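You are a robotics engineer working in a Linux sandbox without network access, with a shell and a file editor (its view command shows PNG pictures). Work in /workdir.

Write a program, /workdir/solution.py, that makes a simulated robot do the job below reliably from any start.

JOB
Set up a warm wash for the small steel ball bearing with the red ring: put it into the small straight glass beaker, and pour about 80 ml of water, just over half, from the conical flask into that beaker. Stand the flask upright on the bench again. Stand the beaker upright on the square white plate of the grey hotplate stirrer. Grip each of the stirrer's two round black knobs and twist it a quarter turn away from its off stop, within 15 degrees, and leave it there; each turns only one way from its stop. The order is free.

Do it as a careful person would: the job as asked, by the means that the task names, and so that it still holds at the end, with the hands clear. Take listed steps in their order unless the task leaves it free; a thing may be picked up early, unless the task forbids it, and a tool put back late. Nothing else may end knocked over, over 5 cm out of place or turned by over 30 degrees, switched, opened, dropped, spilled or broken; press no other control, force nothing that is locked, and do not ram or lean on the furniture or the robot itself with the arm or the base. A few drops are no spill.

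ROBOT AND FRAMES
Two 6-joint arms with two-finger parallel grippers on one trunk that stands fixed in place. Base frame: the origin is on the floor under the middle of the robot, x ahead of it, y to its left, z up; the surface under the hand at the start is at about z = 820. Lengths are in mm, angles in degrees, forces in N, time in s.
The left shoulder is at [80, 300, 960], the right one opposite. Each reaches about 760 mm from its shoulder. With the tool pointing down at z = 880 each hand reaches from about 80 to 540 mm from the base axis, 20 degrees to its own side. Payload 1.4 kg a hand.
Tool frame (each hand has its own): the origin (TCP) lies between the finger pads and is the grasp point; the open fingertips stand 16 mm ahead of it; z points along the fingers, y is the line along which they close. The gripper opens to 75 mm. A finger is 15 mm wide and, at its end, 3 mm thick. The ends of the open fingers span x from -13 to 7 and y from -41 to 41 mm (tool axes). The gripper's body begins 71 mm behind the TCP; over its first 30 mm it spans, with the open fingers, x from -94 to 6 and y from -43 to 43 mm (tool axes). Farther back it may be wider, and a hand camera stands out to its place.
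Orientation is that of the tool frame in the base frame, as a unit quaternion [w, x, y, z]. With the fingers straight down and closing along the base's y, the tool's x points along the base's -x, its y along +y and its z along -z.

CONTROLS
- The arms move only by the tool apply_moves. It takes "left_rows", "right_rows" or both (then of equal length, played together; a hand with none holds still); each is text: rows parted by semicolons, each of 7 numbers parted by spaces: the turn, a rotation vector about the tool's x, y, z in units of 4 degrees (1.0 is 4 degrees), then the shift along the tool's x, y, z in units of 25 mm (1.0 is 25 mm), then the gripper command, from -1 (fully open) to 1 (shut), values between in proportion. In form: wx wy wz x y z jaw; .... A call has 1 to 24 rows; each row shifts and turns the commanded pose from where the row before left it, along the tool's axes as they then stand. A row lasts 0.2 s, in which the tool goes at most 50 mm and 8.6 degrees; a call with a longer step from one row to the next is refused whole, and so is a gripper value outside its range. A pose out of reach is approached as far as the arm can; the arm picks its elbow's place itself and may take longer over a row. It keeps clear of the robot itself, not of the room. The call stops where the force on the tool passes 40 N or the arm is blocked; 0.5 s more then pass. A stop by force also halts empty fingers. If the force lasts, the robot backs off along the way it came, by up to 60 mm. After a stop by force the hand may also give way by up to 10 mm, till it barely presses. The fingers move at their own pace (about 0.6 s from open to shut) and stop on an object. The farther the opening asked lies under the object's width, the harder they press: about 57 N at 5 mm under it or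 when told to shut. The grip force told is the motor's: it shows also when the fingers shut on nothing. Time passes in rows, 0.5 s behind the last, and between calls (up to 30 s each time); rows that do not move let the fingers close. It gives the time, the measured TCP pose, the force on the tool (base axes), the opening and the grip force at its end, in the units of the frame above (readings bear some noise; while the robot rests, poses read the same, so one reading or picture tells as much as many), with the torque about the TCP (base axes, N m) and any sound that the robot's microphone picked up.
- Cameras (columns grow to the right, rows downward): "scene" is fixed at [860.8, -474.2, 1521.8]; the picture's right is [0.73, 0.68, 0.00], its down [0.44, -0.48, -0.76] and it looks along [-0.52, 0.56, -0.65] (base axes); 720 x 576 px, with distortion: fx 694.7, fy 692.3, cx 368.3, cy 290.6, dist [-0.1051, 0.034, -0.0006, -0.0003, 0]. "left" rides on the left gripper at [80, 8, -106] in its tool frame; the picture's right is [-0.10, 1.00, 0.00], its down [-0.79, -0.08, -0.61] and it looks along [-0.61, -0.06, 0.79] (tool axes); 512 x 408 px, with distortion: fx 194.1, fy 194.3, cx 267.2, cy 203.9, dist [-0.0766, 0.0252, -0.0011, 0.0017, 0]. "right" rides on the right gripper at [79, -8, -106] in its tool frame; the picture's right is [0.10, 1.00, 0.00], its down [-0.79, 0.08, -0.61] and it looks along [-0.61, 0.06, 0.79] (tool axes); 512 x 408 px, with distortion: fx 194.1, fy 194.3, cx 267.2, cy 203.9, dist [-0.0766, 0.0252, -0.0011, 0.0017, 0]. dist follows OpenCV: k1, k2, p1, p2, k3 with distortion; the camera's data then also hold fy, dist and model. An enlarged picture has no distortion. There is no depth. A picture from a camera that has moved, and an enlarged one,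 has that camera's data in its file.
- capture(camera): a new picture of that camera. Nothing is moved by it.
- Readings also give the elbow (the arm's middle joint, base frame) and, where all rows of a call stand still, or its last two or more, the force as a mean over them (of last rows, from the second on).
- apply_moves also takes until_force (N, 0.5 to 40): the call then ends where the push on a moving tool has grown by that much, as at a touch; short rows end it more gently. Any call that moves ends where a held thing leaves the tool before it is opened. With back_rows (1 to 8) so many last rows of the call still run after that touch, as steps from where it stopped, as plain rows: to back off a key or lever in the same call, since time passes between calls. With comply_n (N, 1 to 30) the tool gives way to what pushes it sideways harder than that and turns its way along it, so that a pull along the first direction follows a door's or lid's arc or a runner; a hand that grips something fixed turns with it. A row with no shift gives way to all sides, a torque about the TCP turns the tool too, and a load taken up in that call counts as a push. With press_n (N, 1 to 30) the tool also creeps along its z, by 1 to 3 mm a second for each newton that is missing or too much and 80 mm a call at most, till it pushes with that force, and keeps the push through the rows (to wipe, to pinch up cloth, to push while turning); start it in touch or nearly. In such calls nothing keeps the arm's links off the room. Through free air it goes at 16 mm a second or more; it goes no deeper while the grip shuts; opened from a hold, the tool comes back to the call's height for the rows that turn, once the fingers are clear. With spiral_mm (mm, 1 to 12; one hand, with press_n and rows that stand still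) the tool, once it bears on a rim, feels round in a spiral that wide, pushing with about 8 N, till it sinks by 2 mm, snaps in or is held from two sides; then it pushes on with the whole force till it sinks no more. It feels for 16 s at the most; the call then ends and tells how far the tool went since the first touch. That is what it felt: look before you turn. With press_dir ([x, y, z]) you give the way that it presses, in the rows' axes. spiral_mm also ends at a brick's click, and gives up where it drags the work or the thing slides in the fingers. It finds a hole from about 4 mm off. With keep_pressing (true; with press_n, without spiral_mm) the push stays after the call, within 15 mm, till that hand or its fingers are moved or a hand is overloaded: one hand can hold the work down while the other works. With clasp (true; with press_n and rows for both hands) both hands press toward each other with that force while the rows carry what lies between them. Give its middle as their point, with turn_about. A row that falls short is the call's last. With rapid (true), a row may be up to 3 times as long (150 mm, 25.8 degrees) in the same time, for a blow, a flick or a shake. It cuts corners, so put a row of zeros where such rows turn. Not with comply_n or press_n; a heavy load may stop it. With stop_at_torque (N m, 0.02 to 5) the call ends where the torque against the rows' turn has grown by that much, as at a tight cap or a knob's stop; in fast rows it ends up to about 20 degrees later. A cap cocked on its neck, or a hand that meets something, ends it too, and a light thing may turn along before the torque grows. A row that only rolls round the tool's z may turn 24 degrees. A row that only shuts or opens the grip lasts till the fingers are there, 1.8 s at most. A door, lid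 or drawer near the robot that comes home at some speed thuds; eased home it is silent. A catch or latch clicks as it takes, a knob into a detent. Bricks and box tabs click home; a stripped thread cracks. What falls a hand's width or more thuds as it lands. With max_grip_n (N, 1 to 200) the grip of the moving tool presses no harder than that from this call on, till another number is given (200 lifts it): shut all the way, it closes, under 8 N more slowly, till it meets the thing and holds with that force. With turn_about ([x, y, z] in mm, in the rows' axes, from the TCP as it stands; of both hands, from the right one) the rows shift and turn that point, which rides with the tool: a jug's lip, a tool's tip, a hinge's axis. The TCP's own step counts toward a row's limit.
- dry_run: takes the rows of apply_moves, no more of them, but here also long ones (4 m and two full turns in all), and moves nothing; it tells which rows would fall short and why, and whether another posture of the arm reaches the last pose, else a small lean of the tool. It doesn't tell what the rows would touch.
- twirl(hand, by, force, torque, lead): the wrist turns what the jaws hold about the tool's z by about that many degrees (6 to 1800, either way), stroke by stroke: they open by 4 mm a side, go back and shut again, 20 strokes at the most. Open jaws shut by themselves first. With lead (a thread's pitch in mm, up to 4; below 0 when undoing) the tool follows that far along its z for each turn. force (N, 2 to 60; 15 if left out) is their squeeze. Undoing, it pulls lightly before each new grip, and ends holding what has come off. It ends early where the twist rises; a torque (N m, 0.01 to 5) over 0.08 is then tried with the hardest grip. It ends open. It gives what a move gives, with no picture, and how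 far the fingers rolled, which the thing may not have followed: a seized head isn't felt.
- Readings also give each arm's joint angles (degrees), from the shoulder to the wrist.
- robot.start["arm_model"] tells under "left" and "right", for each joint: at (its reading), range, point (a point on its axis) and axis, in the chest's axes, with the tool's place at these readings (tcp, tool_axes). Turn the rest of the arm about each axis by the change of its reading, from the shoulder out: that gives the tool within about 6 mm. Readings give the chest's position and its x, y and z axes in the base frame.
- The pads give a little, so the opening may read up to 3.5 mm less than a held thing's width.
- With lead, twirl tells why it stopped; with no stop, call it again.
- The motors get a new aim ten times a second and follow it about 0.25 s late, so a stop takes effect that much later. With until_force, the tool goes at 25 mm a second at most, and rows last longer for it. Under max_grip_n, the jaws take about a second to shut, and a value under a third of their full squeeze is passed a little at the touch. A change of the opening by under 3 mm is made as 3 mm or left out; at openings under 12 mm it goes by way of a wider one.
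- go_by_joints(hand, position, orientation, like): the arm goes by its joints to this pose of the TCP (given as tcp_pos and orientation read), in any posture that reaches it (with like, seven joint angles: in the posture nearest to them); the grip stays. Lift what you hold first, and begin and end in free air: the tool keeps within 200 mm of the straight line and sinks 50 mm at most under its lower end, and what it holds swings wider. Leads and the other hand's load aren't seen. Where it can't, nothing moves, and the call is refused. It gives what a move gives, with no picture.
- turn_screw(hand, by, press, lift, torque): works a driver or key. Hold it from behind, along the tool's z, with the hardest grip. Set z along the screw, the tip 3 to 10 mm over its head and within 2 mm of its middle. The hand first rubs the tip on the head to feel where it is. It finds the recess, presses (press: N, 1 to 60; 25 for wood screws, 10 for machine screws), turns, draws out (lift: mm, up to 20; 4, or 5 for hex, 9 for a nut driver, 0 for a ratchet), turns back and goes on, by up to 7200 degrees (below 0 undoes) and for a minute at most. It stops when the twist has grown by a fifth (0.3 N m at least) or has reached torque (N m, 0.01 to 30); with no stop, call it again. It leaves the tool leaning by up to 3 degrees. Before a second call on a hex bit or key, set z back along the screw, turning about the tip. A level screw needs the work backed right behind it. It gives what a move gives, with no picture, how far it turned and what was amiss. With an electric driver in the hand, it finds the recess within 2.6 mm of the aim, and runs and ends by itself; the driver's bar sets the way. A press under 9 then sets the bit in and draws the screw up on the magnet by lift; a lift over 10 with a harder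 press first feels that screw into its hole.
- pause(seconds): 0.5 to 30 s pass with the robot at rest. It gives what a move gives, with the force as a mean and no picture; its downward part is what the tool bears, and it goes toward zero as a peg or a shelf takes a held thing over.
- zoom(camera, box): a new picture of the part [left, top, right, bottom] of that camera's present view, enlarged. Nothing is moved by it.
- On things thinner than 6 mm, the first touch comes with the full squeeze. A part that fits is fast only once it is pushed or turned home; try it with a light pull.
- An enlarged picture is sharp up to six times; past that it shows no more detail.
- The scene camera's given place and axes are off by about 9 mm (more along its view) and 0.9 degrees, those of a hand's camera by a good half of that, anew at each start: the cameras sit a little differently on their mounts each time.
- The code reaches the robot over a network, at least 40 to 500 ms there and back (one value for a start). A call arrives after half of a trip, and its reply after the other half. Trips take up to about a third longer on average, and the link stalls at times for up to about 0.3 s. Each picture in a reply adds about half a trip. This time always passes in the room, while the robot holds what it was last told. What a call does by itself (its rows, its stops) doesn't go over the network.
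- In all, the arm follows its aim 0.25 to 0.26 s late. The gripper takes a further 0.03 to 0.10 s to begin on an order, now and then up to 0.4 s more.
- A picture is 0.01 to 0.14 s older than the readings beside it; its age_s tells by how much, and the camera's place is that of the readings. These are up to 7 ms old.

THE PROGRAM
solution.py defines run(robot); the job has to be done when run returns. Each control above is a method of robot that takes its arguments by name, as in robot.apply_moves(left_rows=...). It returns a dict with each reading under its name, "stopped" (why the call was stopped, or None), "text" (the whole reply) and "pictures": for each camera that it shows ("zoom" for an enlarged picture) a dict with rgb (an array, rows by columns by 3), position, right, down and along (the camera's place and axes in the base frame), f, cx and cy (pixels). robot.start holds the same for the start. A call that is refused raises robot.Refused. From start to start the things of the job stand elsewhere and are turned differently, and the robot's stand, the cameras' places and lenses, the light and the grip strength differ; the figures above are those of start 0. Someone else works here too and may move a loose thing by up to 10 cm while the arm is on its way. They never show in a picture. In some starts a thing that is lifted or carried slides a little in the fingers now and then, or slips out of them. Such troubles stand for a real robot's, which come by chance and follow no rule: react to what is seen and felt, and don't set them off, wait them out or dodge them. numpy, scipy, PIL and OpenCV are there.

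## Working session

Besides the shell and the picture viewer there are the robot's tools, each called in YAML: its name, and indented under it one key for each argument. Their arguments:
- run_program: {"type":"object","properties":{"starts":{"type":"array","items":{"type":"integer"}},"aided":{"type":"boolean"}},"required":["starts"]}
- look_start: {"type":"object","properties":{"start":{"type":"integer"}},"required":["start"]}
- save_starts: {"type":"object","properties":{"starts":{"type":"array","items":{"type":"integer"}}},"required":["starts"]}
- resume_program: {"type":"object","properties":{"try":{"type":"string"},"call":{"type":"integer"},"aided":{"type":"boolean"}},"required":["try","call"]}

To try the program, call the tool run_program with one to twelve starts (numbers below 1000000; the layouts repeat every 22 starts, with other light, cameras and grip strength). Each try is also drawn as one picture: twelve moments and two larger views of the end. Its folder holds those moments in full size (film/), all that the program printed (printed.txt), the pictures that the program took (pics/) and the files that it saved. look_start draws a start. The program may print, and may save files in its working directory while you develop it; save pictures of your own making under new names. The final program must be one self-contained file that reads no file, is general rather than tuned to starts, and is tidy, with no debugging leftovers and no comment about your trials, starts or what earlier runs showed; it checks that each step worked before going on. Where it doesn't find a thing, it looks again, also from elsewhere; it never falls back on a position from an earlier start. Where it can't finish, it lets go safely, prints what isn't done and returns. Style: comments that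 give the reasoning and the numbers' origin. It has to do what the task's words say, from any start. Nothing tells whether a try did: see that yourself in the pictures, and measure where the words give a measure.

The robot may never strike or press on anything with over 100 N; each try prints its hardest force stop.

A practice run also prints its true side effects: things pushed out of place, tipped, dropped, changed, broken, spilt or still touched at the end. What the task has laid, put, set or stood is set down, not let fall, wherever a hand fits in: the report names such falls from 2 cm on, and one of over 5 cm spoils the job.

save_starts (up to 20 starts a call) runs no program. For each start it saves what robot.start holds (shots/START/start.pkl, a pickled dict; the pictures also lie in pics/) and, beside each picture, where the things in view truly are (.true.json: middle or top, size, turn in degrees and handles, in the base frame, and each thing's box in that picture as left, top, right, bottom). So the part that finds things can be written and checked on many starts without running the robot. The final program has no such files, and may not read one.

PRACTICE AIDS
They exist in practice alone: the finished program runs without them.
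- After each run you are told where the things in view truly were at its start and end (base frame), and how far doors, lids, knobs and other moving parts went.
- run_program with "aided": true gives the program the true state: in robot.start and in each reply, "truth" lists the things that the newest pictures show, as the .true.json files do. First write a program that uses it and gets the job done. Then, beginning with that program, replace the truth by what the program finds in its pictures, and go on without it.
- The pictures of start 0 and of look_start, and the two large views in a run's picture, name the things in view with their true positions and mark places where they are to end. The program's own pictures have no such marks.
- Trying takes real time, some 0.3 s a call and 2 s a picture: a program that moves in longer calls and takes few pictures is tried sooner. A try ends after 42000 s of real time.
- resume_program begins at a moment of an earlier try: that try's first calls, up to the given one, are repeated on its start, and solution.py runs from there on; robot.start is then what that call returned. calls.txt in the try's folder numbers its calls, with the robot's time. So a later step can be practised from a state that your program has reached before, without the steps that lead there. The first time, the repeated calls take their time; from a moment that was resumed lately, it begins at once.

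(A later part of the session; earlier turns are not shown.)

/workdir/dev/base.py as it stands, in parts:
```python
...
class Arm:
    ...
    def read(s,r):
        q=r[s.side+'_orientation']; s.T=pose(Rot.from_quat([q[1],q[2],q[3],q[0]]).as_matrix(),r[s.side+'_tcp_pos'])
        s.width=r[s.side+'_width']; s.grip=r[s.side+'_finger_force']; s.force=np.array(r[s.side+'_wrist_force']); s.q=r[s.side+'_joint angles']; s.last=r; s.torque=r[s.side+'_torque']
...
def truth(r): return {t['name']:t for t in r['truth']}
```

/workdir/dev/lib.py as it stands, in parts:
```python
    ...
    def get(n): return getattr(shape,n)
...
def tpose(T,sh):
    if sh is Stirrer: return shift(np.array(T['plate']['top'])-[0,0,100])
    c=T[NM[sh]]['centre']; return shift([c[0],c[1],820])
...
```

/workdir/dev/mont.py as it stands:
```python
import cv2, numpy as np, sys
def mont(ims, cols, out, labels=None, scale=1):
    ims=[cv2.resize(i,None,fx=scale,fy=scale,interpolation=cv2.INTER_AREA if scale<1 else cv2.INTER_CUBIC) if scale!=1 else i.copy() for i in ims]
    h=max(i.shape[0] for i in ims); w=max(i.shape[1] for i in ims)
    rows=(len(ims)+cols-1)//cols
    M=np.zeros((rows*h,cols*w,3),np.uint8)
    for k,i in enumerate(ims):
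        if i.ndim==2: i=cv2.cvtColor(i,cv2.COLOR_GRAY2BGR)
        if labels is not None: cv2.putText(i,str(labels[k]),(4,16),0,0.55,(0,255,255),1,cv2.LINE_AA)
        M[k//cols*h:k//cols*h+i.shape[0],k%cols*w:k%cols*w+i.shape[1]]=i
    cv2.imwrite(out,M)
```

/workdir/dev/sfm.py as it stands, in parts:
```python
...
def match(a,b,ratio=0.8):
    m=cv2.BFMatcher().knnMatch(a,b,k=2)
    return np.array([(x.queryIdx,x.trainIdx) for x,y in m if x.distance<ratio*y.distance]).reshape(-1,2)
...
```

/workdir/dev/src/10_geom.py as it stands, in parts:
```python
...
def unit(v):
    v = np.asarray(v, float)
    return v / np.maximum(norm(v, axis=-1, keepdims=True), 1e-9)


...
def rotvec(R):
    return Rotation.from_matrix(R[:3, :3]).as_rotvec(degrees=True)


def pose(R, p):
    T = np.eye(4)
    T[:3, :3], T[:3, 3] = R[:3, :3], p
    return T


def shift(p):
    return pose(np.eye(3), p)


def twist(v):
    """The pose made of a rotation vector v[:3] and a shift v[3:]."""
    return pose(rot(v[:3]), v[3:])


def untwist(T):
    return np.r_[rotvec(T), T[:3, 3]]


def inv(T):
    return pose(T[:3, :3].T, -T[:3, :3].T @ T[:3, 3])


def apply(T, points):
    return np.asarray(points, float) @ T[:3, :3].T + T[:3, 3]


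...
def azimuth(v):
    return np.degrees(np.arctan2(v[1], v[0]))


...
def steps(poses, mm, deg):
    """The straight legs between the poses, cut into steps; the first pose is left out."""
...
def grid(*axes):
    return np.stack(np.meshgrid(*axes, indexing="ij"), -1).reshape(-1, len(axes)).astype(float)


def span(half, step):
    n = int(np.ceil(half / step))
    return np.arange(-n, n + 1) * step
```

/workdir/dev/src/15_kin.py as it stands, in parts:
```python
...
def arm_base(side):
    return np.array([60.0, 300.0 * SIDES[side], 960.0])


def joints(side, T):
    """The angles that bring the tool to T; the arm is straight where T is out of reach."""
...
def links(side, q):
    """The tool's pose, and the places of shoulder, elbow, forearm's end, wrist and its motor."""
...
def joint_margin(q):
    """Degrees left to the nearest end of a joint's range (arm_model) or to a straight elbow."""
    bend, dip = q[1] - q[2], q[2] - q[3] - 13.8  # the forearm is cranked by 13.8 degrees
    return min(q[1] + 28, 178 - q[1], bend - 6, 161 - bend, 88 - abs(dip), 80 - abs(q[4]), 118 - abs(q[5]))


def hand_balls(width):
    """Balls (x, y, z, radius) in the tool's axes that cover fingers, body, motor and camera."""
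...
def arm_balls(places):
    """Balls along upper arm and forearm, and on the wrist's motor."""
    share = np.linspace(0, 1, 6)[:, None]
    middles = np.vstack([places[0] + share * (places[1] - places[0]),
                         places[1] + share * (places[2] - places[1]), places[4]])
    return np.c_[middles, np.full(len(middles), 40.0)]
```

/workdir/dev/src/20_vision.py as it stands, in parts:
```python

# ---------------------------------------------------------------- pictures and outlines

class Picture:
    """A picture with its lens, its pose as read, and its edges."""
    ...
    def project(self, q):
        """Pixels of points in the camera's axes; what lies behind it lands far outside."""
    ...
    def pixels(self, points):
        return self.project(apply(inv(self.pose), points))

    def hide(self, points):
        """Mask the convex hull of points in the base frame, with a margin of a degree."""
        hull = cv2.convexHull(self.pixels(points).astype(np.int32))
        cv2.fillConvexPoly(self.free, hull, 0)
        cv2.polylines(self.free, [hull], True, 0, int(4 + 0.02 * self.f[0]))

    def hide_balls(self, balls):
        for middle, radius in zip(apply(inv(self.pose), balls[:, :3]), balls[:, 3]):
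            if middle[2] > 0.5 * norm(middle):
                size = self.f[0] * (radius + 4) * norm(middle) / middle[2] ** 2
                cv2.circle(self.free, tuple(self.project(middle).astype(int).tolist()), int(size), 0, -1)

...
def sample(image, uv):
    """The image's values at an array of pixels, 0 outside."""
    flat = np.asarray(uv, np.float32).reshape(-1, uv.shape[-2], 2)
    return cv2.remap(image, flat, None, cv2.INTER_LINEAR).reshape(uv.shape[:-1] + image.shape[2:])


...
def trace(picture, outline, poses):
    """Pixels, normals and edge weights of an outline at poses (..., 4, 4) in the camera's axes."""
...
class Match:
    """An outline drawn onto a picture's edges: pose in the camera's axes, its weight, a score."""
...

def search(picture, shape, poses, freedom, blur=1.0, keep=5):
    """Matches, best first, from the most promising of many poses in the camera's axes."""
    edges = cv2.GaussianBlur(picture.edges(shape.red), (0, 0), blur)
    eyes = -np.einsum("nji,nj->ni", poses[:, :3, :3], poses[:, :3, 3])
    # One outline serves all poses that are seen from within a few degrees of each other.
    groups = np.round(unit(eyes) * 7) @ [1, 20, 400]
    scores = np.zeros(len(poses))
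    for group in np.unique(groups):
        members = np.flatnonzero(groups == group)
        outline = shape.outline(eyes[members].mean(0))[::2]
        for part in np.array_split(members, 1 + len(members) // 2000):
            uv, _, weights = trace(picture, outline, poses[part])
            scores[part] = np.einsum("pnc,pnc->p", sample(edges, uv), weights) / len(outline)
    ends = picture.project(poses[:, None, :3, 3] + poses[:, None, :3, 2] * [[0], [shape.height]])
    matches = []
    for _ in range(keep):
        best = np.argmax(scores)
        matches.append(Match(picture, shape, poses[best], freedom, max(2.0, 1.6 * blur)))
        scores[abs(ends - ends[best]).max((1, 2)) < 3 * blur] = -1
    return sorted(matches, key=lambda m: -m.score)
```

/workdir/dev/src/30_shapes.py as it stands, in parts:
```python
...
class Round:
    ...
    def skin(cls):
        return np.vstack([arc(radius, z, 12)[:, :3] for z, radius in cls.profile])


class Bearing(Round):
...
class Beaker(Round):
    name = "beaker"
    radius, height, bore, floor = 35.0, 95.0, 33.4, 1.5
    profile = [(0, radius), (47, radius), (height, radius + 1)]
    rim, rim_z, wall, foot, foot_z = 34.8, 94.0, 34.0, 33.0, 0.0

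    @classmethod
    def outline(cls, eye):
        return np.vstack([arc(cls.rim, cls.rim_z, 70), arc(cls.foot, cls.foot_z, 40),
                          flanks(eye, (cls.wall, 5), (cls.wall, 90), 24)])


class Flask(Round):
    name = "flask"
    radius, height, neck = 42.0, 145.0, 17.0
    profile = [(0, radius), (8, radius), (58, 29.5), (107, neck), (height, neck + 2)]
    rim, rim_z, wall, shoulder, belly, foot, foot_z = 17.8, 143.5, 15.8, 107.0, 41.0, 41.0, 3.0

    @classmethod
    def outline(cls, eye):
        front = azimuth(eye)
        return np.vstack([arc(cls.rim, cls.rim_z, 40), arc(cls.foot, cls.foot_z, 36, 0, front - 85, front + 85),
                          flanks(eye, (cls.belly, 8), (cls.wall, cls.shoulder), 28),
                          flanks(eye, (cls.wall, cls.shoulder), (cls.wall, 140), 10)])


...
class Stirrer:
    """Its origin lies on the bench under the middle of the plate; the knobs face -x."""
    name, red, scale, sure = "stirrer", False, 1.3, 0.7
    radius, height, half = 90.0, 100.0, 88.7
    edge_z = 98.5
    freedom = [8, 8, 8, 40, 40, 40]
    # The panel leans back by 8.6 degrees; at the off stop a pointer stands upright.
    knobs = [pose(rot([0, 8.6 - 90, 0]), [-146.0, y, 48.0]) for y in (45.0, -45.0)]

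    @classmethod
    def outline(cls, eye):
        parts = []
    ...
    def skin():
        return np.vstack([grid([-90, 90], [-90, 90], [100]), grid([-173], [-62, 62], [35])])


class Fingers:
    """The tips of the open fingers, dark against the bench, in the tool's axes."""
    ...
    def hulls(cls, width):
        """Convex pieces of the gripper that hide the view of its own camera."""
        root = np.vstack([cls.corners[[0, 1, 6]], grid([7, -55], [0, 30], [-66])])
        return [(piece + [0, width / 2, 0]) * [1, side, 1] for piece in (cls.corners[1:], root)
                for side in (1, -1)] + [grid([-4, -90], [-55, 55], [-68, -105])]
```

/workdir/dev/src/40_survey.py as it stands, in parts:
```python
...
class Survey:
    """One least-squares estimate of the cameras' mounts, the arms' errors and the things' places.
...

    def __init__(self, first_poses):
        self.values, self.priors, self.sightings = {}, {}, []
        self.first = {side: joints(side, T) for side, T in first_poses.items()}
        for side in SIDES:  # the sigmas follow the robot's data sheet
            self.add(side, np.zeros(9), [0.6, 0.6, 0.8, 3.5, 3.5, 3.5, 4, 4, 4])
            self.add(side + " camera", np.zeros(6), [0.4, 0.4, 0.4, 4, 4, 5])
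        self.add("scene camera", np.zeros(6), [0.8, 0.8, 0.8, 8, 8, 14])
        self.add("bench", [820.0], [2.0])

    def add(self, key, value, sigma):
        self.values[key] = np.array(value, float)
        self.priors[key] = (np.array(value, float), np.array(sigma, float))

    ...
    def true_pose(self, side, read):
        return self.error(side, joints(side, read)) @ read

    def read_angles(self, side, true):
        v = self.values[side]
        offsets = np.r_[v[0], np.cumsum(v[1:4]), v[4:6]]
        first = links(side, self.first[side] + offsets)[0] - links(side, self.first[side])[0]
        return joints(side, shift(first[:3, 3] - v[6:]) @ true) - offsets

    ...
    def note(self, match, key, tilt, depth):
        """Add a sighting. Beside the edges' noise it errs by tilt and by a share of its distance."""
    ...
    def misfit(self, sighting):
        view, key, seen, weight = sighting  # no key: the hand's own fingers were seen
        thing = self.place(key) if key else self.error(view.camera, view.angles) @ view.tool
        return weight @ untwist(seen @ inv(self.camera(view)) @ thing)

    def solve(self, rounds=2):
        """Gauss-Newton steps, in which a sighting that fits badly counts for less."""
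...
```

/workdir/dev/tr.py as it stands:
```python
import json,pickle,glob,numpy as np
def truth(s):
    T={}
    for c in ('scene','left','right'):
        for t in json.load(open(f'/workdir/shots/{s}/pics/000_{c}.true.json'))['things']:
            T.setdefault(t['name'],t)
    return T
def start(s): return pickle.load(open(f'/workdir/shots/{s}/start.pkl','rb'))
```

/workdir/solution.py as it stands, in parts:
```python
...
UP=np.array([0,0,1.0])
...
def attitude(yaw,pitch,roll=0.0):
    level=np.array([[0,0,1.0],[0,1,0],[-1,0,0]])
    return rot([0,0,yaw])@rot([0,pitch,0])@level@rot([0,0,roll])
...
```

```bash
cd /workdir/dev && python3 - <<'E'
import re
p='src/20_vision.py'; s=open(p).read()
i=s.index('def search(')
s=s[:i]+'''def rate(picture, shape, poses, blur):
    """How well the outline lies on the picture's edges at each of many poses in the camera's axes."""
    edges = cv2.GaussianBlur(picture.edges(shape.red), (0, 0), blur)
    eyes = -np.einsum("nji,nj->ni", poses[:, :3, :3], poses[:, :3, 3])
    # One outline serves all poses that are seen from within a few degrees of each other.
    groups = np.round(unit(eyes) * 7) @ [1, 20, 400]
    scores = np.zeros(len(poses))
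    for group in np.unique(groups):
        members = np.flatnonzero(groups == group)
        outline = shape.outline(eyes[members].mean(0))[::2]
        for part in np.array_split(members, 1 + len(members) // 2000):
            uv, _, weights = trace(picture, outline, poses[part])
            scores[part] = np.einsum("pnc,pnc->p", sample(edges, uv), weights) / len(outline)
    return scores


def search(picture, shape, poses, freedom=None, blur=1.0, keep=5):
    """The best match from the most promising of many poses in the camera's axes."""
    scores = rate(picture, shape, poses, blur)
    ends = picture.project(poses[:, None, :3, 3] + poses[:, None, :3, 2] * [[0], [shape.height]])
    matches = []
    for _ in range(keep):
        best = np.argmax(scores)
        matches.append(Match(picture, shape, poses[best], freedom or shape.freedom, max(2.0, 1.6 * blur)))
        scores[abs(ends - ends[best]).max((1, 2)) < 3 * blur] = -1
    return max(matches, key=lambda match: match.score)

'''
open(p,'w').write(s)
p='src/10_geom.py'; s=open(p).read()
s=s.replace('''def twist(v):''','''def shifts(points):
    poses = np.tile(np.eye(4), (len(points), 1, 1))
    poses[:, :3, 3] = points
    return poses


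def twist(v):''')
open(p,'w').write(s)
E
cat > t11.py <<'E'
from lib import *
import time
ims=[]
for s in range(40):
    T=tr.truth(s); p=Picture(tr.start(s)['pictures']['scene']); t=time.time()
    P=shifts(grid(np.arange(500,900,6.),np.arange(-400,400,6.),[820]))
    P=np.concatenate([P@twist([0,0,a,0,0,0]) for a in span(30,5)])
    P=inv(p.pose)@P
    # white inside
    pts=grid(span(75,37.5),span(75,37.5),[100])
    q=pts@np.swapaxes(P[:,:3,:3],1,2)+P[:,None,:3,3]
    g=sample(p.grey,p.project(q))
    lo=np.percentile(g,20,axis=1); k=(lo>0.8*g.max(1))&(lo>np.percentile(p.grey,60))
    m=search(p,Stirrer,P[k],[1,1,5,20,20,15],blur=2,keep=12)
    e=m.pose[:3,3]-tpose(T,Stirrer)[:3,3]
    print(s,k.sum(),e.round(),round(m.score,2),round(m.seen,2),rotvec(m.pose),round(time.time()-t,1),flush=True)
E
python3 t11.py
```

```text
Traceback (most recent call last):
  File "/workdir/dev/t11.py", line 12, in <module>
    g=sample(p.grey,p.project(q))
  File "/workdir/dev/src/20_vision.py", line 77, in sample
    return cv2.remap(image, flat, None, cv2.INTER_LINEAR).reshape(uv.shape[:-1] + image.shape[2:])
           ~~~~~~~~~^^^^^^^^^^^^^^^^^^^^^^^^^^^^^^^^^^^^^
cv2.error: OpenCV(4.12.0) /io/opencv/modules/imgproc/src/imgwarp.cpp:1713: error: (-215:Assertion failed) dst.cols < SHRT_MAX && dst.rows < SHRT_MAX && src.cols < SHRT_MAX && src.rows < SHRT_MAX in function 'remap'
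```

```bash
cd /workdir/dev && cat > t11.py <<'E'
from lib import *
import time
ims=[]
for s in range(40):
    T=tr.truth(s); p=Picture(tr.start(s)['pictures']['scene']); t=time.time()
    G=grid(np.arange(400,900,4.),np.arange(-500,500,4.),[820])
    disc=np.vstack([arc(r,100,n)[:,:3] for r,n in ((25,4),(50,8),(75,12))])
    g=sample(p.grey,p.pixels(G[:,None]+disc))
    lo=np.percentile(g,20,axis=1); k=(lo>0.85*np.percentile(g,90,axis=1))&(lo>np.percentile(p.grey,70))
    P=np.concatenate([shifts(G[k])@twist([0,0,a,0,0,0]) for a in span(44,4)])
    P=inv(p.pose)@P
    m=search(p,Stirrer,P,[1,1,5,20,20,15],blur=2,keep=12)
    e=m.pose[:3,3]-tpose(T,Stirrer)[:3,3]
    gg=sample(p.grey,p.pixels(apply(m.pose,disc)))
    print(s,k.sum(),e.round(),round(m.score,2),round(m.seen,2),rotvec(m.pose),round(time.time()-t,1),np.percentile(gg,[20,90]),np.percentile(p.grey,[50,70]),flush=True)
E
python3 t11.py
```

```text
0 203 [  7.  -2. -26.] 0.99 0.83 [ 0.07 -0.67 -0.64] 0.3 [163.89 185.96] [ 76. 105.]
1 125 [ -1. -13.  -9.] 0.99 1.0 [-1.24 -0.3  -0.05] 0.2 [201.83 233.74] [101. 134.]
2 1584 [21. 12.  4.] 0.99 1.0 [ 1.73 -0.56 -0.17] 0.4 [254.7 255. ] [113. 133.]
3 354 [ 4.  6. -2.] 1.0 1.0 [ 0.17  0.2  -0.17] 0.2 [218.36 235.71] [ 98. 140.]
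4 361 [11.  2. -0.] 1.0 1.0 [-0.09 -0.58  0.5 ] 0.2 [203.33 211.82] [ 78. 117.]
5 297 [-1.  8. -8.] 1.0 1.0 [ 0.25 -0.2  -1.66] 0.3 [212.45 239.61] [ 98. 127.]Traceback (most recent call last):
  File "/workdir/dev/t11.py", line 12, in <module>
    m=search(p,Stirrer,P,[1,1,5,20,20,15],blur=2,keep=12)
  File "/workdir/dev/src/20_vision.py", line 180, in search
    best = np.argmax(scores)
    return _wrapfunc(a, 'argmax', axis=axis, out=out, **kwds)
    return bound(*args, **kwds)
ValueError: attempt to get argmax of an empty sequence
```

```bash
cd /workdir/dev && sed -i 's/lo>0.85\*np.percentile(g,90,axis=1))&(lo>np.percentile(p.grey,70))/lo>0.7*np.percentile(g,90,axis=1))\&(lo>np.percentile(p.grey,50))/' t11.py && python3 t11.py
```

```text
0 730 [-94. 498.  10.] 0.93 0.83 [-0.59 -0.46  5.35] 0.3 [102.19 112.21] [ 76. 105.]
1 4622 [ -1. -13.  -9.] 0.99 1.0 [-1.21 -0.29 -0.1 ] 0.8 [201.81 233.68] [101. 134.]
2 5084 [21. 12.  4.] 0.99 1.0 [ 1.73 -0.56 -0.17] 0.9 [254.7 255. ] [113. 133.]
3 492 [ 4.  6. -2.] 1.0 1.0 [ 0.17  0.2  -0.17] 0.3 [218.36 235.71] [ 98. 140.]
4 425 [11.  2. -0.] 1.0 1.0 [-0.09 -0.58  0.5 ] 0.2 [203.33 211.82] [ 78. 117.]
5 933 [-1.  8. -9.] 1.0 1.0 [ 0.24 -0.23 -1.63] 0.4 [212.45 239.61] [ 98. 127.]
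6 3815 [-1. 12. -7.] 1.0 1.0 [ 0.16 -0.18 -0.37] 0.7 [170.43 222.92] [101. 123.]
7 2069 [ 5.  8. -2.] 0.99 1.0 [ 0.63  0.11 -0.94] 0.5 [195.54 220.05] [77. 99.]
8 8336 [-12.   5.  13.] 1.0 1.0 [0.77 0.42 1.33] 1.3 [253.65 255.  ] [ 91. 117.]
9 4561 [  5. -13. -11.] 1.0 1.0 [-1.52 -0.84  0.48] 0.8 [227.41 229.  ] [83. 97.]
10 4787 [ -5. -17.  13.] 0.99 1.0 [-0.97  0.01  0.65] 0.8 [231.32 247.31] [116. 141.]
11 1764 [  6.  -4. -10.] 0.99 1.0 [-0.47 -0.04  0.64] 0.4 [168.1  174.68] [ 87. 134.]
12 4580 [ 1.  8. 12.] 1.0 1.0 [-0.24  0.36  0.65] 0.8 [173.22 231.85] [102. 127.]
13 321 [-28.  -3. -23.] 0.99 1.0 [ 0.    0.68 -0.93] 0.3 [213.9  239.22] [ 87. 124.]
14 3061 [ -3.  11. -16.] 1.0 1.0 [ 0.01 -0.14 -0.27] 0.6 [191.38 227.5 ] [ 92. 120.]
15 3818 [19.  7.  5.] 0.99 1.0 [-0.34 -0.59  0.25] 0.7 [233.18 244.67] [ 88. 114.]
16 2017 [ 16.  -2. -15.] 0.99 1.0 [-0.4  -0.87  0.69] 0.5 [228.08 255.  ] [110. 143.]
17 2551 [-13.  -3. -13.] 1.0 1.0 [-0.7  -0.01 -0.66] 0.5 [229.5  248.77] [100. 129.]
18 684 [ 3. -9.  1.] 1.0 1.0 [ 0.23 -0.    0.1 ] 0.3 [187.56 194.94] [ 77. 101.]
19 1915 [ -9.   8. -15.] 1.0 1.0 [ 0.13 -0.31  0.05] 0.4 [213.19 239.69] [ 98. 129.]
20 841 [ -9. -20.  -9.] 0.99 1.0 [-1.31  0.01 -0.21] 0.3 [197.44 203.6 ] [ 76. 121.]
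21 2280 [  6. -20.  -7.] 1.0 1.0 [-1.2  -0.26  0.24] 0.5 [239.84 249.64] [127. 170.]
22 354 [ 14.   1. -18.] 0.99 1.0 [-0.42  0.13  1.21] 0.2 [243.24 254.79] [101. 148.]
23 2209 [19. -9. -7.] 1.0 1.0 [-0.93 -0.7  -0.22] 0.4 [175.71 214.91] [ 71. 106.]
24 888 [-13.  24. -16.] 0.99 1.0 [ 0.61  0.03 -0.3 ] 0.3 [188.39 224.97] [ 98. 122.]
25 1952 [  1. -10.   4.] 0.99 1.0 [-0.81 -0.09 -0.7 ] 0.4 [222.66 237.37] [ 79. 105.]
26 2366 [-8. 28. -4.] 0.98 1.0 [ 1.06  0.35 -0.53] 0.5 [193.25 221.44] [ 79. 100.]
27 2175 [  6. -15.   7.] 1.0 1.0 [-1.41 -0.59 -1.45] 0.4 [190.72 245.99] [ 87. 123.]
28 2059 [14.  5.  4.] 1.0 1.0 [ 0.95 -0.49 -0.29] 0.4 [246.88 255.  ] [106. 125.]
29 2009 [  5.  11. -20.] 1.0 1.0 [ 0.12 -0.38 -0.42] 0.5 [181.44 208.02] [74. 93.]
30 593 [-7. 25.  7.] 1.0 1.0 [ 2.3   0.25 -0.39] 0.3 [169.29 176.8 ] [68. 90.]
31 976 [ 13.   3. -13.] 0.99 1.0 [ 0.13 -0.24  0.27] 0.3 [206.88 249.29] [100. 149.]
32 3977 [  7.  16. -13.] 1.0 1.0 [-0.23 -0.28  0.77] 0.7 [233.38 249.51] [103. 121.]
33 5252 [10. 13. -2.] 0.99 1.0 [ 1.07  0.19 -1.14] 0.8 [253.33 255.  ] [104. 119.]
34 442 [ -8. -10. -13.] 1.0 1.0 [-0.16  0.26  0.72] 0.3 [194.46 201.73] [101. 133.]
35 5323 [ 24.   8. -19.] 0.98 1.0 [ 0.47 -0.61  0.3 ] 1.0 [254.01 255.  ] [102. 125.]
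36 1910 [ 5. -5. -3.] 1.0 1.0 [0.42 0.36 0.22] 0.5 [219.18 237.42] [ 82. 102.]
37 358 [ 23.  -4. -20.] 1.0 1.0 [ 0.27 -0.57  0.03] 0.2 [205.03 223.78] [ 90. 129.]
38 1666 [ 7.  3. -8.] 1.0 1.0 [-0.23  0.32  0.2 ] 0.4 [235.93 245.58] [101. 125.]
39 1886 [  8. -17.  -3.] 0.98 1.0 [-0.87  0.37  0.3 ] 0.5 [212.81 223.49] [108. 159.]
```

View /workdir/shots/6/pics/000_scene.png

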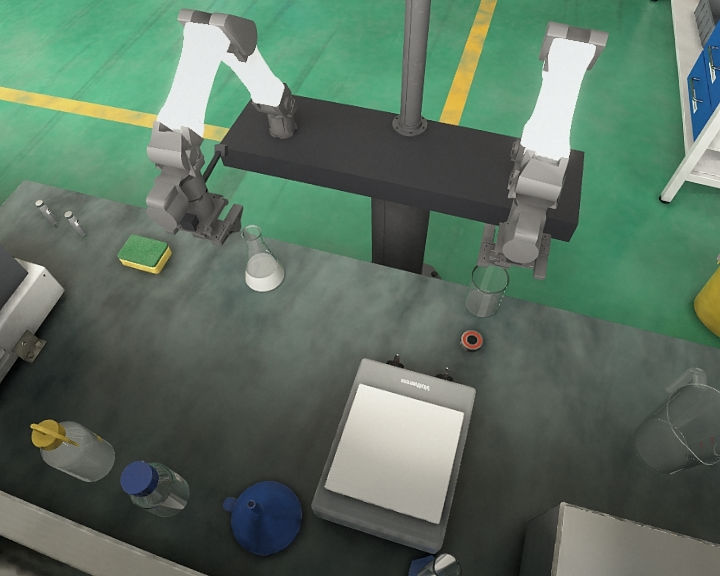

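```bash
cd /workdir/dev && sed -i 's/radius, height, half = 90.0, 100.0, 88.7/radius, height, half = 90.0, 100.0, 88.2/' src/30_shapes.py && sed -i 's/rim, rim_z, wall, foot, foot_z = 34.8, 94.0, 34.0, 33.0, 0.0/rim, rim_z, wall, foot, foot_z = 34.7, 93.8, 33.8, 33.0, -0.5/; s/= 17.8, 143.5, 15.8, 107.0, 41.0, 41.0, 3.0/= 17.8, 143.5, 15.5, 106.0, 40.6, 41.2, 3.0/' src/30_shapes.py
cat > src/50_arm.py <<'E'

# ---------------------------------------------------------------- moving an arm

class Trouble(Exception):
    """A step did not work; the job looks again and tries anew."""


class Arm:
    """One arm with its readings; it is moved in true poses."""

    def __init__(self, robot, side, survey):
        self.robot, self.side, self.survey = robot, side, survey
        self.take_readings(robot.start)
        self.aim, self.opening = self.read_pose, OPEN  # what was last commanded
        self.lead = np.zeros(6)  # how far the joints' aims must lie beyond where they are to go
        self.load, self.hold = None, None  # the thing in the hand, and its pose in the tool's axes
        survey.first[side] = joints(side, self.read_pose)

    def take_readings(self, reply):
        w, x, y, z = reply[self.side + "_orientation"]
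        self.read_pose = pose(Rotation.from_quat([x, y, z, w]).as_matrix(), reply[self.side + "_tcp_pos"])
        self.width, self.force = reply[self.side + "_width"], np.array(reply[self.side + "_wrist_force"])

    @property
    def pose(self):
        return self.survey.true_pose(self.side, self.read_pose)

    def angles(self, T):
        return self.survey.read_angles(self.side, T)

    def margin(self, *poses):
        return min(joint_margin(self.angles(T)) for T in poses)

    def balls(self, T=None, width=None):
        """Balls in the base frame that cover hand and arm."""
        T = self.pose if T is None else T
        hand = hand_balls(self.width if width is None else width)
        return np.vstack([np.c_[apply(T, hand[:, :3]), hand[:, 3]], arm_balls(links(self.side, joints(self.side, T))[1])])

    def play(self, aims, **options):
        """Command one row for each aim; tells why it stopped early, or None."""
        for part in np.array_split(np.array(aims), -(-len(aims) // 24)):
            rows = [np.r_[untwist(inv(A) @ B) / [4, 4, 4, 25, 25, 25], 1 - 2 * self.opening / OPEN]
                    for A, B in zip([self.aim, *part], part)]
            text = ";".join(" ".join(f"{value:.5f}" for value in row) for row in rows)
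            reply = self.robot.apply_moves(**{self.side + "_rows": text}, **options)
            self.take_readings(reply)
            self.aim = self.read_pose if reply["stopped"] else part[-1]
            if reply["stopped"]:
                return reply["stopped"]
        return None

    def move(self, *poses, mm=25.0, deg=6.0, **options):
        """Go through the poses in straight lines, by mm and deg a row, easing in and out."""
        fine = [links(self.side, self.angles(T) + self.lead)[0] for T in steps([self.pose, *poses], mm / 4, deg / 4)]
        fine = steps([self.aim, fine[0]], mm / 4, deg / 4) + fine[1:]
        picks = {0, 2, *range(5, len(fine) - 4, 4), len(fine) - 4, len(fine) - 2, len(fine) - 1}
        stopped = self.play([T for i, T in enumerate(fine) if i in picks], **options)
        if stopped and "until_force" not in options:
            raise Trouble(f"the {self.side} arm was stopped: {stopped}")
        return stopped

    def settle(self, T, mm=1.5, tries=3):
        """Push the soft joints on until the tool stands within mm of T."""
        for _ in range(tries):
            miss = untwist(inv(self.pose) @ T)
            if norm(miss[3:]) < mm and norm(miss[:3]) < mm / 2:
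                return
            self.lead = np.clip(self.lead + self.angles(T) - joints(self.side, self.read_pose), -4, 4)
            self.move(T)

    def jaws(self, opening, **options):
        self.opening = opening
        self.play([self.aim], **options)

E
python3 - <<'E'
p='/workdir/dev/src/40_survey.py'; s=open(p).read()
s=s.replace('''    def __init__(self, first_poses):
        self.values, self.priors, self.sightings = {}, {}, []
        self.first = {side: joints(side, T) for side, T in first_poses.items()}
''','''    def __init__(self):
        self.values, self.priors, self.sightings = {}, {}, []
        self.first = {}  # each arm's angles at the start
''')
open(p,'w').write(s)
E
cat > src/60_eyes.py <<'E'

# ---------------------------------------------------------------- looking

def peaks(scores, places, apart, count):
    """The best-scoring places that lie at least so far apart."""
    scores, found = scores.copy(), []
    for _ in range(count):
        found.append(places[np.argmax(scores)])
        scores[norm(places - found[-1], axis=1) < apart] = -np.inf
    return found


class Eyes:
    """Takes pictures with the three cameras, finds things in them and tells the survey."""

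    CAMERAS = ("scene", "left", "right")

    def __init__(self, robot, arms, survey):
        self.robot, self.arms, self.survey = robot, arms, survey
        self.keys = {}  # each thing's newest place in the survey
        self.lenses = {camera: self.picture(robot.start["pictures"][camera], camera) for camera in self.CAMERAS}

    @property
    def bench(self):
        return self.survey.values["bench"][0]

    def place(self, shape):
        return self.survey.place(self.keys[shape])

    def spot(self, shape):
        return self.place(shape)[:3, 3]

    def assume(self, shape, point, yaw=0.0):
        """Give a thing a new place in the survey; earlier sightings stay with the old one."""
        self.keys[shape] = (shape.name, len(self.survey.values))
        self.survey.add(self.keys[shape], [point[0], point[1], point[2] - self.bench, yaw], [40, 40, 0.3, 5])

    def picture(self, data, camera, shrink=1.0):
        picture = Picture(data, camera, self.arms[camera].read_pose if camera in SIDES else None, shrink)
        picture.pose = self.survey.camera(picture)
        return picture

    def lens(self, camera):
        """The camera as it now stands, without a new picture."""
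        lens = self.lenses[camera]
        if camera in SIDES:
            tool = self.arms[camera].read_pose
            lens.read_pose = tool @ inv(lens.tool) @ lens.read_pose
            lens.tool, lens.angles = tool, joints(camera, tool)
        lens.pose = self.survey.camera(lens)
        return lens

    def mask(self, picture, reach=np.inf):
        """Blank what the robot hides of the things up to reach from the camera."""
        picture.free[:] = 1
        for side, arm in self.arms.items():
            if side == picture.camera:
                for hull in Fingers.hulls(arm.width):
                    picture.hide(apply(arm.pose, hull))
            else:
                balls = arm.balls()
                picture.hide_balls(balls[norm(balls[:, :3] - picture.pose[:3, 3], axis=1) < reach])
        return picture

    def in_view(self, camera, points):
        """The share of the points that the camera now sees."""
        lens = self.lens(camera)
        self.mask(lens, norm(points.mean(0) - lens.pose[:3, 3]))
        return sample(lens.free, lens.pixels(points)).mean()

    def capture(self, camera):
        return self.mask(self.picture(self.robot.capture(camera=camera)["pictures"][camera], camera))

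    def zoom(self, camera, points, room, scale):
        """An enlarged picture of the points with room (mm) around them, at scale pixels to a mm."""
        lens = self.lens(camera)
        uv, middle = lens.pixels(points), apply(inv(lens.pose), points.mean(0))
        depth = max(middle[2], 30.0)
        extent = np.ptp(uv, axis=0) + 2 * room * lens.f * norm(middle) / depth ** 2
        half = np.clip((extent / lens.size).max(), 1 / 6, 0.9) * lens.size / 2
        centre = np.clip((uv.min(0) + uv.max(0)) / 2, half, lens.size - half)
        box = np.round(np.r_[centre - half, centre + half]).astype(int).tolist()
        data = self.robot.zoom(camera=camera, box=box)["pictures"]["zoom"]
        return self.mask(self.picture(data, camera, scale * depth / data["f"]), norm(middle))

    def sight_fingers(self, side):
        """The open fingers in the hand's own picture tell where its camera is mounted."""
        tool = self.arms[side].pose
        picture = self.zoom(side, apply(tool, Fingers.outline(None)[:, :3]), 12, 5.0)
        picture.free[:] = 1
        poses = shifts(grid(span(15, 1), span(15, 1), span(18, 3))) @ inv(picture.pose) @ tool
        match = search(picture, Fingers, poses, blur=2.5, keep=3)
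        if match.score > Fingers.sure:
            self.survey.note(match, None, 0.3, 0.003)
            self.survey.solve()
        return match.score > Fingers.sure

    def plate_candidates(self):
        """Matches of the stirrer on bright, even patches of the scene picture, best first."""
        picture = self.capture("scene")
        places = grid(np.arange(400, 900, 4), span(500, 4), [self.bench])
        disc = np.vstack([arc(radius, Stirrer.height, radius // 6)[:, :3] for radius in (25, 50, 75)])
        dim, bright = np.percentile(sample(picture.grey, picture.pixels(places[:, None] + disc)), [20, 90], axis=1)
        places = places[np.argsort(bright - 2 * dim)[:8000]]
        poses = np.concatenate([shifts(places) @ twist([0, 0, yaw, 0, 0, 0]) for yaw in span(44, 4)])
        places, poses = poses[:, :3, 3], inv(picture.pose) @ poses
        matches = [search(picture, Stirrer, poses[norm(places - peak, axis=1) < 40], [1, 1, 5, 20, 20, 15], 2.0, 4)
                   for peak in peaks(rate(picture, Stirrer, poses, 2.0), places, 70, 5)]
        return sorted(matches, key=lambda match: -match.score)

    def sight_stirrer(self, camera, place, doubt):
        """Match the stirrer in a camera whose aim may be off by doubt degrees."""
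        middle = apply(inv(self.lens(camera).pose) @ place, [-60, 0, 80])
        picture = self.zoom(camera, apply(place, Stirrer.skin()), np.radians(doubt) * norm(middle), Stirrer.scale)
        along = unit(middle)
        across = unit(np.cross(along, [0, 1, 0]))
        turns = span(doubt, np.degrees(4 / picture.f[0]))
        pans = np.array([twist(np.r_[u * across + v * np.cross(along, across), 0, 0, 0]) for u, v in grid(turns, turns)])
        rest = np.array([twist(np.r_[roll * along, depth * along])
                         for roll, depth in grid(span(0.6 * doubt, 3), span(3 * doubt, 15))])
        poses = (pans[:, None] @ rest @ inv(picture.pose) @ place).reshape(-1, 4, 4)
        return search(picture, Stirrer, poses, blur=2.5, keep=8)

    def sight(self, shape, near, cameras, doubt):
        """Matches of a thing within doubt (mm) of near, from those cameras that see the place."""
        points, matches = near + shape.skin(), []
        poses = shifts(near + grid(span(doubt, 2 / shape.scale), span(doubt, 2 / shape.scale), [0]))
        for camera in cameras:
            if self.in_view(camera, points) > 0.5:
                picture = self.zoom(camera, points, doubt + 8, shape.scale)
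                matches.append(search(picture, shape, inv(picture.pose) @ poses, blur=1.3, keep=3))
        return matches

    def look(self, shape, near=None, cameras=CAMERAS, doubt=12.0):
        """Look whether the thing stands near that point, and if so note its place."""
        near = self.spot(shape) if near is None else near
        matches = [match for match in self.sight(shape, near, cameras, doubt) if match.score > shape.sure]
        if matches:
            self.assume(shape, np.r_[matches[-1].pose[:2, 3], near[2]])
            for match in matches:
                self.survey.note(match, self.keys[shape], 2.0, 0.02)
            self.survey.solve()
        return bool(matches)

    def sweep(self, shape, pictures=None):
        """Search the whole bench within the arms' reach, in all three cameras at once."""
        places = grid(np.arange(240, 760, 3), span(720, 3), [self.bench])
        places = places[Stirrer.distance(apply(inv(self.place(Stirrer)), places + 10 * UP)) > shape.radius - 15]
        scores = sum(np.maximum(rate(picture, shape, inv(picture.pose) @ shifts(places), 1.3), 0)
                     for picture in pictures or [self.capture(camera) for camera in self.CAMERAS])
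        return any(self.look(shape, peak) for peak in peaks(scores, places, 20, 3))

E
cat > src/70_job.py <<'E'

# ---------------------------------------------------------------- the job

class Job:

    def __init__(self, robot):
        self.robot, self.survey = robot, Survey()
        self.arms = {side: Arm(robot, side, self.survey) for side in SIDES}
        self.eyes = Eyes(robot, self.arms, self.survey)

    def home(self, arm):
        """Above the glassware at the bench's front edge, with the camera on the bench."""
        return pose(attitude(-15 * SIDES[arm.side], 45), [300, 300 * SIDES[arm.side], self.eyes.bench + 220])

    def get_ready(self):
        for arm in self.arms.values():
            seen = self.eyes.sight_fingers(arm.side)
            arm.move(pose(attitude(0, 84), arm.pose[:3, 3] + 115 * UP), self.home(arm))
            if not seen:
                self.eyes.sight_fingers(arm.side)

    def viewpoint(self, arm, target, turn, roll):
        """A pose above the glassware from which the hand's camera has the target in its free view."""
        bearing = azimuth(target - arm_base(arm.side))
        for distance, pitch in grid(np.arange(320, 700, 30), [50, 42, 34]):
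            R = attitude(bearing + turn, pitch, roll)
            T = pose(R, target - R @ (HAND_CAMERA + distance * unit([-0.2, 0, 1])))
            balls = arm.balls(T)[:len(hand_balls(OPEN))]
            if arm.margin(T) > 6 and min(balls[:, 2] - balls[:, 3]) > self.eyes.bench + Flask.height + 35:
                return T
        return self.home(arm)

    def find_stirrer(self):
        eyes = self.eyes
        for candidate in eyes.plate_candidates():
            matches = [eyes.sight_stirrer(side, candidate.pose, 10) for side in SIDES]
            matches = [match for match in matches if match.score > Stirrer.sure]
            if matches:
                break
        else:
            raise Trouble("the stirrer is not to be seen")
        matches.append(eyes.sight_stirrer("scene", candidate.pose, 1))
        eyes.assume(Stirrer, np.r_[candidate.pose[:2, 3], eyes.bench], rotvec(candidate.pose)[2])
        for match in matches:
            self.survey.note(match, eyes.keys[Stirrer], 0.4, 0.005)
        self.survey.solve(4)
        for arm in self.arms.values():
            for turn, roll in ((-15, 55), (15, -55)):
                arm.move(self.viewpoint(arm, apply(eyes.place(Stirrer), [-70, 0, 80]), turn, roll), mm=35, deg=7.5)
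                match = eyes.sight_stirrer(arm.side, eyes.place(Stirrer), 8)
                if match.score > Stirrer.sure:
                    self.survey.note(match, eyes.keys[Stirrer], 0.4, 0.005)
                    self.survey.solve()
            arm.move(self.home(arm), mm=35, deg=7.5)

    def find_things(self):
        pictures = [self.eyes.capture(camera) for camera in Eyes.CAMERAS]
        for shape in (Bearing, Flask, Beaker, Jug):
            self.eyes.sweep(shape, pictures)

E
cat > dbg.py <<'E'

# ======================================================== development layer
import pickle, time, os, traceback
np.set_printoptions(precision=1, suppress=True, linewidth=200)
NM={Bearing:'bearing',Beaker:'water beaker',Flask:'conical flask',Jug:'measuring jug',Stirrer:'plate'}
TRUTH={}
class Rec:
    def __init__(s,robot,replay=None):
        s.r=robot; s.Refused=getattr(robot,'Refused',ValueError); s.log=[]; s.replay=replay or []; s.t=0
        s.start=s.replay[0][2] if s.replay else robot.start
        s.log.append(('start',{},s.pack(s.start))); s.start=s.unpack(s.start); s.see(s.start)
    def pack(s,r):
        r=dict(r); r['pictures']={k:dict(p,rgb=cv2.imencode('.png',p['rgb'])[1] if p['rgb'].ndim==3 else p['rgb']) for k,p in r.get('pictures',{}).items()}; return r
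    def unpack(s,r):
        r=dict(r); r['pictures']={k:dict(p,rgb=cv2.imdecode(p['rgb'],1) if p['rgb'].ndim<3 else p['rgb']) for k,p in r.get('pictures',{}).items()}; return r
    def see(s,r):
        s.t=r.get('t',s.t)
        for t in r.get('truth') or []: TRUTH[t['name']]=t
    def __getattr__(s,name):
        def call(**kw):
            n=len(s.log)
            if n<len(s.replay):
                assert s.replay[n][0]==name,(n,name,s.replay[n][0]); r=s.unpack(s.replay[n][2])
            else: r=getattr(s.r,name)(**kw)
            s.log.append((name,kw,s.pack(r))); s.see(r)
            if r.get('stopped'): P('STOPPED',r['stopped'])
            if 'sound' in r: P('SOUND',r['sound'])
            return r
        return call
REC=None; MOVES=[]; EXTRA=[]
def P(*a): print(f'[{len(REC.log)-1} {REC.t:.0f}s]',*a,flush=True)
def tspot(shape):
    t=TRUTH.get(NM[shape])
    if not t: return np.full(3,np.nan)
    return np.r_[t['top'][:2],820] if shape is Stirrer else np.r_[t['centre'][:2],t['foot_top_z'][0]]
def after(cls,name):
    def deco(f):
        old=getattr(cls,name)
        def new(s,*a,**k):
            r=old(s,*a,**k); f(s,r,*a,**k); return r
        setattr(cls,name,new)
    return deco
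@after(Eyes,'sight')
def _(s,r,shape,near,*a,**k): P(' sight',shape.name,near,[(m.picture.camera[0],round(float(m.score),2),round(float(m.seen),2),(m.pose[:3,3]-near).round(1).tolist()) for m in r])
@after(Eyes,'look')
def _(s,r,shape,*a,**k):
    if r: P(' look',shape.name,s.spot(shape),'err',s.spot(shape)-tspot(shape))
@after(Eyes,'sight_stirrer')
def _(s,r,camera,place,doubt): P(' stirrer',camera,round(r.score,2),round(r.seen,2),untwist(inv(place)@r.pose))
@after(Eyes,'sight_fingers')
def _(s,r,side): P(' fingers',side,r,s.survey.values[side+' camera'])
_play=Arm.play
def play(s,aims,**k):
    a0=s.aim; r=_play(s,aims,**k)
    MOVES.append((s.side,[joints(s.side,T) for T in [a0,*aims]],joints(s.side,s.read_pose),r,s.load and s.load.name,s.force)); return r
Arm.play=play
def report(job):
    S=job.survey
    P('survey st err',job.eyes.spot(Stirrer)-tspot(Stirrer),job.eyes.spot(Stirrer),'yaw',S.values[job.eyes.keys[Stirrer]][3].round(1),'L',S.values['left'],'R',S.values['right'],'misfit',np.array([norm(S.misfit(x)) for x in S.sightings]))
RESUME=None
def run(robot):
    global REC
    REC=Rec(robot,pickle.load(open(RESUME[0],'rb'))[0][:RESUME[1]+1] if RESUME else None); t=time.process_time()
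    try: main(REC)
    except Exception: print(traceback.format_exc())
    P('cpu',round(time.process_time()-t))
    if robot is not None: pickle.dump((REC.log,MOVES,EXTRA),open('log.pkl','wb'))
E
cat > e5.py <<'E'
def main(robot):
    print(os.path.exists('/workdir/dev/lib.py'),os.getcwd())
    job=Job(robot); job.get_ready(); job.find_stirrer(); report(job); job.find_things(); report(job)
E
cat > b.sh <<'E'
#!/bin/bash
# b.sh [experiment files]: builds solution.py; with no argument the final program
cd /workdir/dev
if [ $# -eq 0 ]; then cat src/*.py > ../solution.py; else cat src/*.py dbg.py "$@" > ../solution.py; fi
python3 -c "import ast;ast.parse(open('/workdir/solution.py').read())" && wc -l ../solution.py
E
chmod +x b.sh; ./b.sh e5.py; df -h /workdir | tail -1
```

```text
936 ../solution.py
/dev/vda        252G  1.7G   80G   3% /
```

run_program:
  starts: [9]
  aided: true

```text
start 9: the program ran to its end; ended at 48 s after 33 calls; force stops 0; side effects: none; picture: runs/007_start9/film.png
truly, at the start (base frame, mm): bearing middle [442.0, 85.0, 826.0], turned -41.0 degrees; water beaker middle [482.0, 172.0, 867.0], turned 75.0 degrees; conical flask middle [477.0, -216.0, 892.0], turned -98.0 degrees; plate top [711.0, -15.0, 920.0], turned -90.0 degrees; stirrer plate heat dial middle [554.0, 30.0, 870.0], turned to 270.0 degrees (shut 270.0, open 0.0); stirrer plate stir dial middle [554.0, -60.0, 870.0], turned to 0.0 degrees (shut 0.0, open 180.0); measuring jug middle [535.0, 430.0, 892.0], turned 180.0 degrees; sponge middle [445.0, -650.0, 836.0]; stirring rod middle [415.0, 680.0, 823.0], turned -90.0 degrees; stirrer plate middle [695.0, -15.0, 870.0], turned -90.0 degrees; blue wipe middle [548.0, 698.0, 821.0], its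 own corners [[646.0, 823.0, 821.0], [430.0, 798.0, 821.0], [454.0, 579.0, 821.0], [670.0, 605.0, 821.0]], 100% lying open; ultrasonic bath middle [827.0, 350.0, 910.0], turned -90.0 degrees; bath lid middle [827.0, 350.0, 1016.0], turned -90.0 degrees
truly, at the end (base frame, mm): bearing middle [442.0, 85.0, 826.0], turned -41.0 degrees; water beaker middle [482.0, 172.0, 867.0], turned 75.0 degrees; conical flask middle [477.0, -216.0, 892.0], turned -98.0 degrees; wet bench top top [625.0, -100.0, 820.0], turned -90.0 degrees; plate top [711.0, -15.0, 920.0], turned -90.0 degrees; stirrer plate heat dial middle [554.0, 30.0, 870.0], turned to 270.0 degrees (shut 270.0, open 0.0); stirrer plate stir dial middle [554.0, -60.0, 870.0], turned to 0.0 degrees (shut 0.0, open 180.0); measuring jug middle [535.0, 430.0, 892.0], turned 180.0 degrees; sponge middle [445.0, -650.0, 836.0]; stirring rod middle [415.0, 680.0, 823.0], turned -90.0 degrees
truly, parts that move: stirrer plate heat dial turns from 270 (shut) to 0 (open) degrees: 270 at the start, 270 to 270 on the way, 270 at the end; stirrer plate stir dial turns from 0 (shut) to 180 (open) degrees: 0 at the start, 0 to 0 on the way, 0 at the end; ultrasonic bath power button slides from 0 (shut) to 2 (open) mm: -0 at the start, -0 to -0 on the way, -0 at the end; ultrasonic bath timer knob turns from 0 (shut) to 270 (open) degrees: 0 at the start, 0 to 0 on the way, 0 at the end
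True /workdir/runs/007_start9
[1 0s]  fingers left True [ 0.2 -0.1  0.1 -1.5 -3.2  0.9]
[3 4s]  fingers right True [ 0.3  0.2 -0.1  1.6 -4.2  1.7]
[6 8s]  stirrer left 0.94 0.9 [-2.2  1.  -0.1 -7.4 -3.2 27.2]
[7 8s]  stirrer right 0.91 0.92 [  2.7   0.5  -3.8   0.7 -12.7  17.9]
[8 8s]  stirrer scene 0.99 1.0 [ 0.8  0.1 -0.1 -0.5  1.8 -2.6]
[10 15s]  stirrer left 0.96 1.0 [-1.   0.3 -1.2  6.9 -4.1  0.2]
[12 21s]  stirrer left 0.95 1.0 [-0.3 -0.2  0.   1.3 -0.5  1.2]
[15 28s]  stirrer right 0.93 1.0 [-0.2  0.1  0.5  1.   7.3  1.5]
[17 33s]  stirrer right 0.99 1.0 [1.2 0.2 1.1 3.8 4.2 2.1]
[18 37s] survey st err [ 1.3  1.2 -0.2] [712.3 -13.8 819.8] yaw 0.3 L [ 0.1 -0.3  0.3  0.   3.3  2.6 -1.7  1.1  1. ] R [-0.3 -0.2 -0.  -1.   1.1 -3.   1.4 -0.7 -1.5] misfit [0.4 0.9 1.8 2.8 1.1 2.2 0.5 0.9 2.6]
[24 37s]  sight bearing [441.   87.  819.9] [('s', 1.0, 1.0, [0.9, 0.1, 0.3]), ('l', 0.99, 1.0, [2.4, -2.6, -1.6]), ('r', 1.0, 1.0, [0.5, -1.3, -3.4])]
[24 37s]  look bearing [441.6  85.6 819.7] err [-0.4  0.6 -0.3]
[27 37s]  sight flask [ 480.  -216.   819.7] [('s', 0.78, 1.0, [-0.2, 3.0, 2.0]), ('l', 0.71, 1.0, [-5.1, 7.8, -0.5]), ('r', 0.76, 1.0, [-1.0, -0.2, 1.1])]
[27 37s]  look flask [ 478.9 -215.3  819.7] err [ 1.9  0.7 -0.3]
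[30 37s]  sight beaker [480.  174.  819.7] [('s', 0.76, 1.0, [1.9, 2.8, 2.2]), ('l', 0.72, 1.0, [6.8, -2.4, -1.7]), ('r', 0.76, 1.0, [0.5, 1.9, -1.8])]
[30 37s]  look beaker [481.9 174.4 819.8] err [-0.1  2.4 -0.2]
[33 37s]  sight measuring jug [549.  432.  819.8] [('s', 0.65, 0.58, [-1.8, -0.8, 4.1]), ('l', 0.72, 1.0, [1.2, 0.0, 3.1]), ('r', 0.62, 1.0, [0.0, 3.1, -2.3])]
[33 37s]  look measuring jug [548.6 432.  819.8] err [13.6  2.  -0.2]
[33 37s] survey st err [ 1.1  1.3 -0.2] [712.1 -13.7 819.8] yaw 0.3 L [ 0.2 -0.1  0.3 -0.1  3.2  2.4 -2.   0.9  0.9] R [-0.4 -0.3 -0.  -1.   1.2 -2.9  1.5 -0.5 -1.1] misfit [0.5 0.9 2.  2.8 1.3 2.2 0.8 0.9 2.8 0.3 0.5 0.5 0.3 1.1 0.4 0.7 1.  0.5 0.8 1.  0.5]
[33 37s] cpu 13
```

```bash
cd /workdir/dev && cat > e6.py <<'E'
def main(robot):
    job=Job(robot); job.get_ready(); job.find_stirrer(); job.find_things(); report(job)
    E=job.eyes; a=job.arms['left']; wall=TRUTH['bearing']['centre'][1]<60
    b=E.spot(Bearing); k=E.spot(Beaker); pitch=73
    R=attitude(azimuth(b-arm_base('left')),pitch)
    hold=np.array([2,-15.5 if wall else 0,10.])
    def G(): return pose(R,E.spot(Bearing)+6*UP-R@hold)
    a.opening=26 if wall else 66
    a.move(shift(120*UP)@G(),shift(30*UP)@G()); a.settle(shift(30*UP)@G())
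    E.look(Bearing,cameras=('scene','left'),doubt=8)
    a.settle(shift(30*UP)@G()); a.move(shift(14*UP)@G(),mm=10); a.settle(shift(14*UP)@G(),1.0); a.move(G(),mm=8); P('at',untwist(inv(G())@a.pose),a.force); a.settle(G(),1.0); P('at',untwist(inv(G())@a.pose),a.force)
    a.jaws(0); P('width',a.width,TRUTH['bearing'])
    E.zoom('right',E.spot(Bearing)+Bearing.skin(),30,9)
    a.move(shift(120*UP)@G()); P('width',a.width,TRUTH['bearing'],apply(inv(a.pose),TRUTH['bearing']['centre']))
    E.capture('left')
    R2=attitude(azimuth(k-arm_base('left')),pitch); h2=np.array([2,-8 if wall else 0,10.])
    def H(z): return pose(R2,E.spot(Beaker)+z*UP-R2@h2)
    a.move(H(125)); a.settle(H(125)); E.look(Beaker); E.capture('left')
    for z in (100,80,70,60,55,50,45,40,35,30,25,20,15):
        a.move(H(z),mm=8); a.settle(H(z),1.5,1)
        if z%10==0 and z<80: E.zoom('right',E.spot(Beaker)+Beaker.skin(),30,9)
        e=a.pose[:3,3]-H(z)[:3,3]
        P(z,'err',e,a.force,'bear',TRUTH['bearing']['centre'],TRUTH['bearing']['tilt'],'beak',TRUTH['water beaker']['centre'],TRUTH['water beaker']['tilt'],a.width)
        if e[2]>4: break
    E.zoom('scene',E.spot(Beaker)+Beaker.skin(),50,9)
    a.lead[:]=0; a.move(shift(3*UP)@a.pose); P(TRUTH['bearing']['centre']); a.jaws(a.width+6); P(robot.log[-1][2]['text'])
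    a.move(H(130))
E
./b.sh e6.py
```

```text
960 ../solution.py
```

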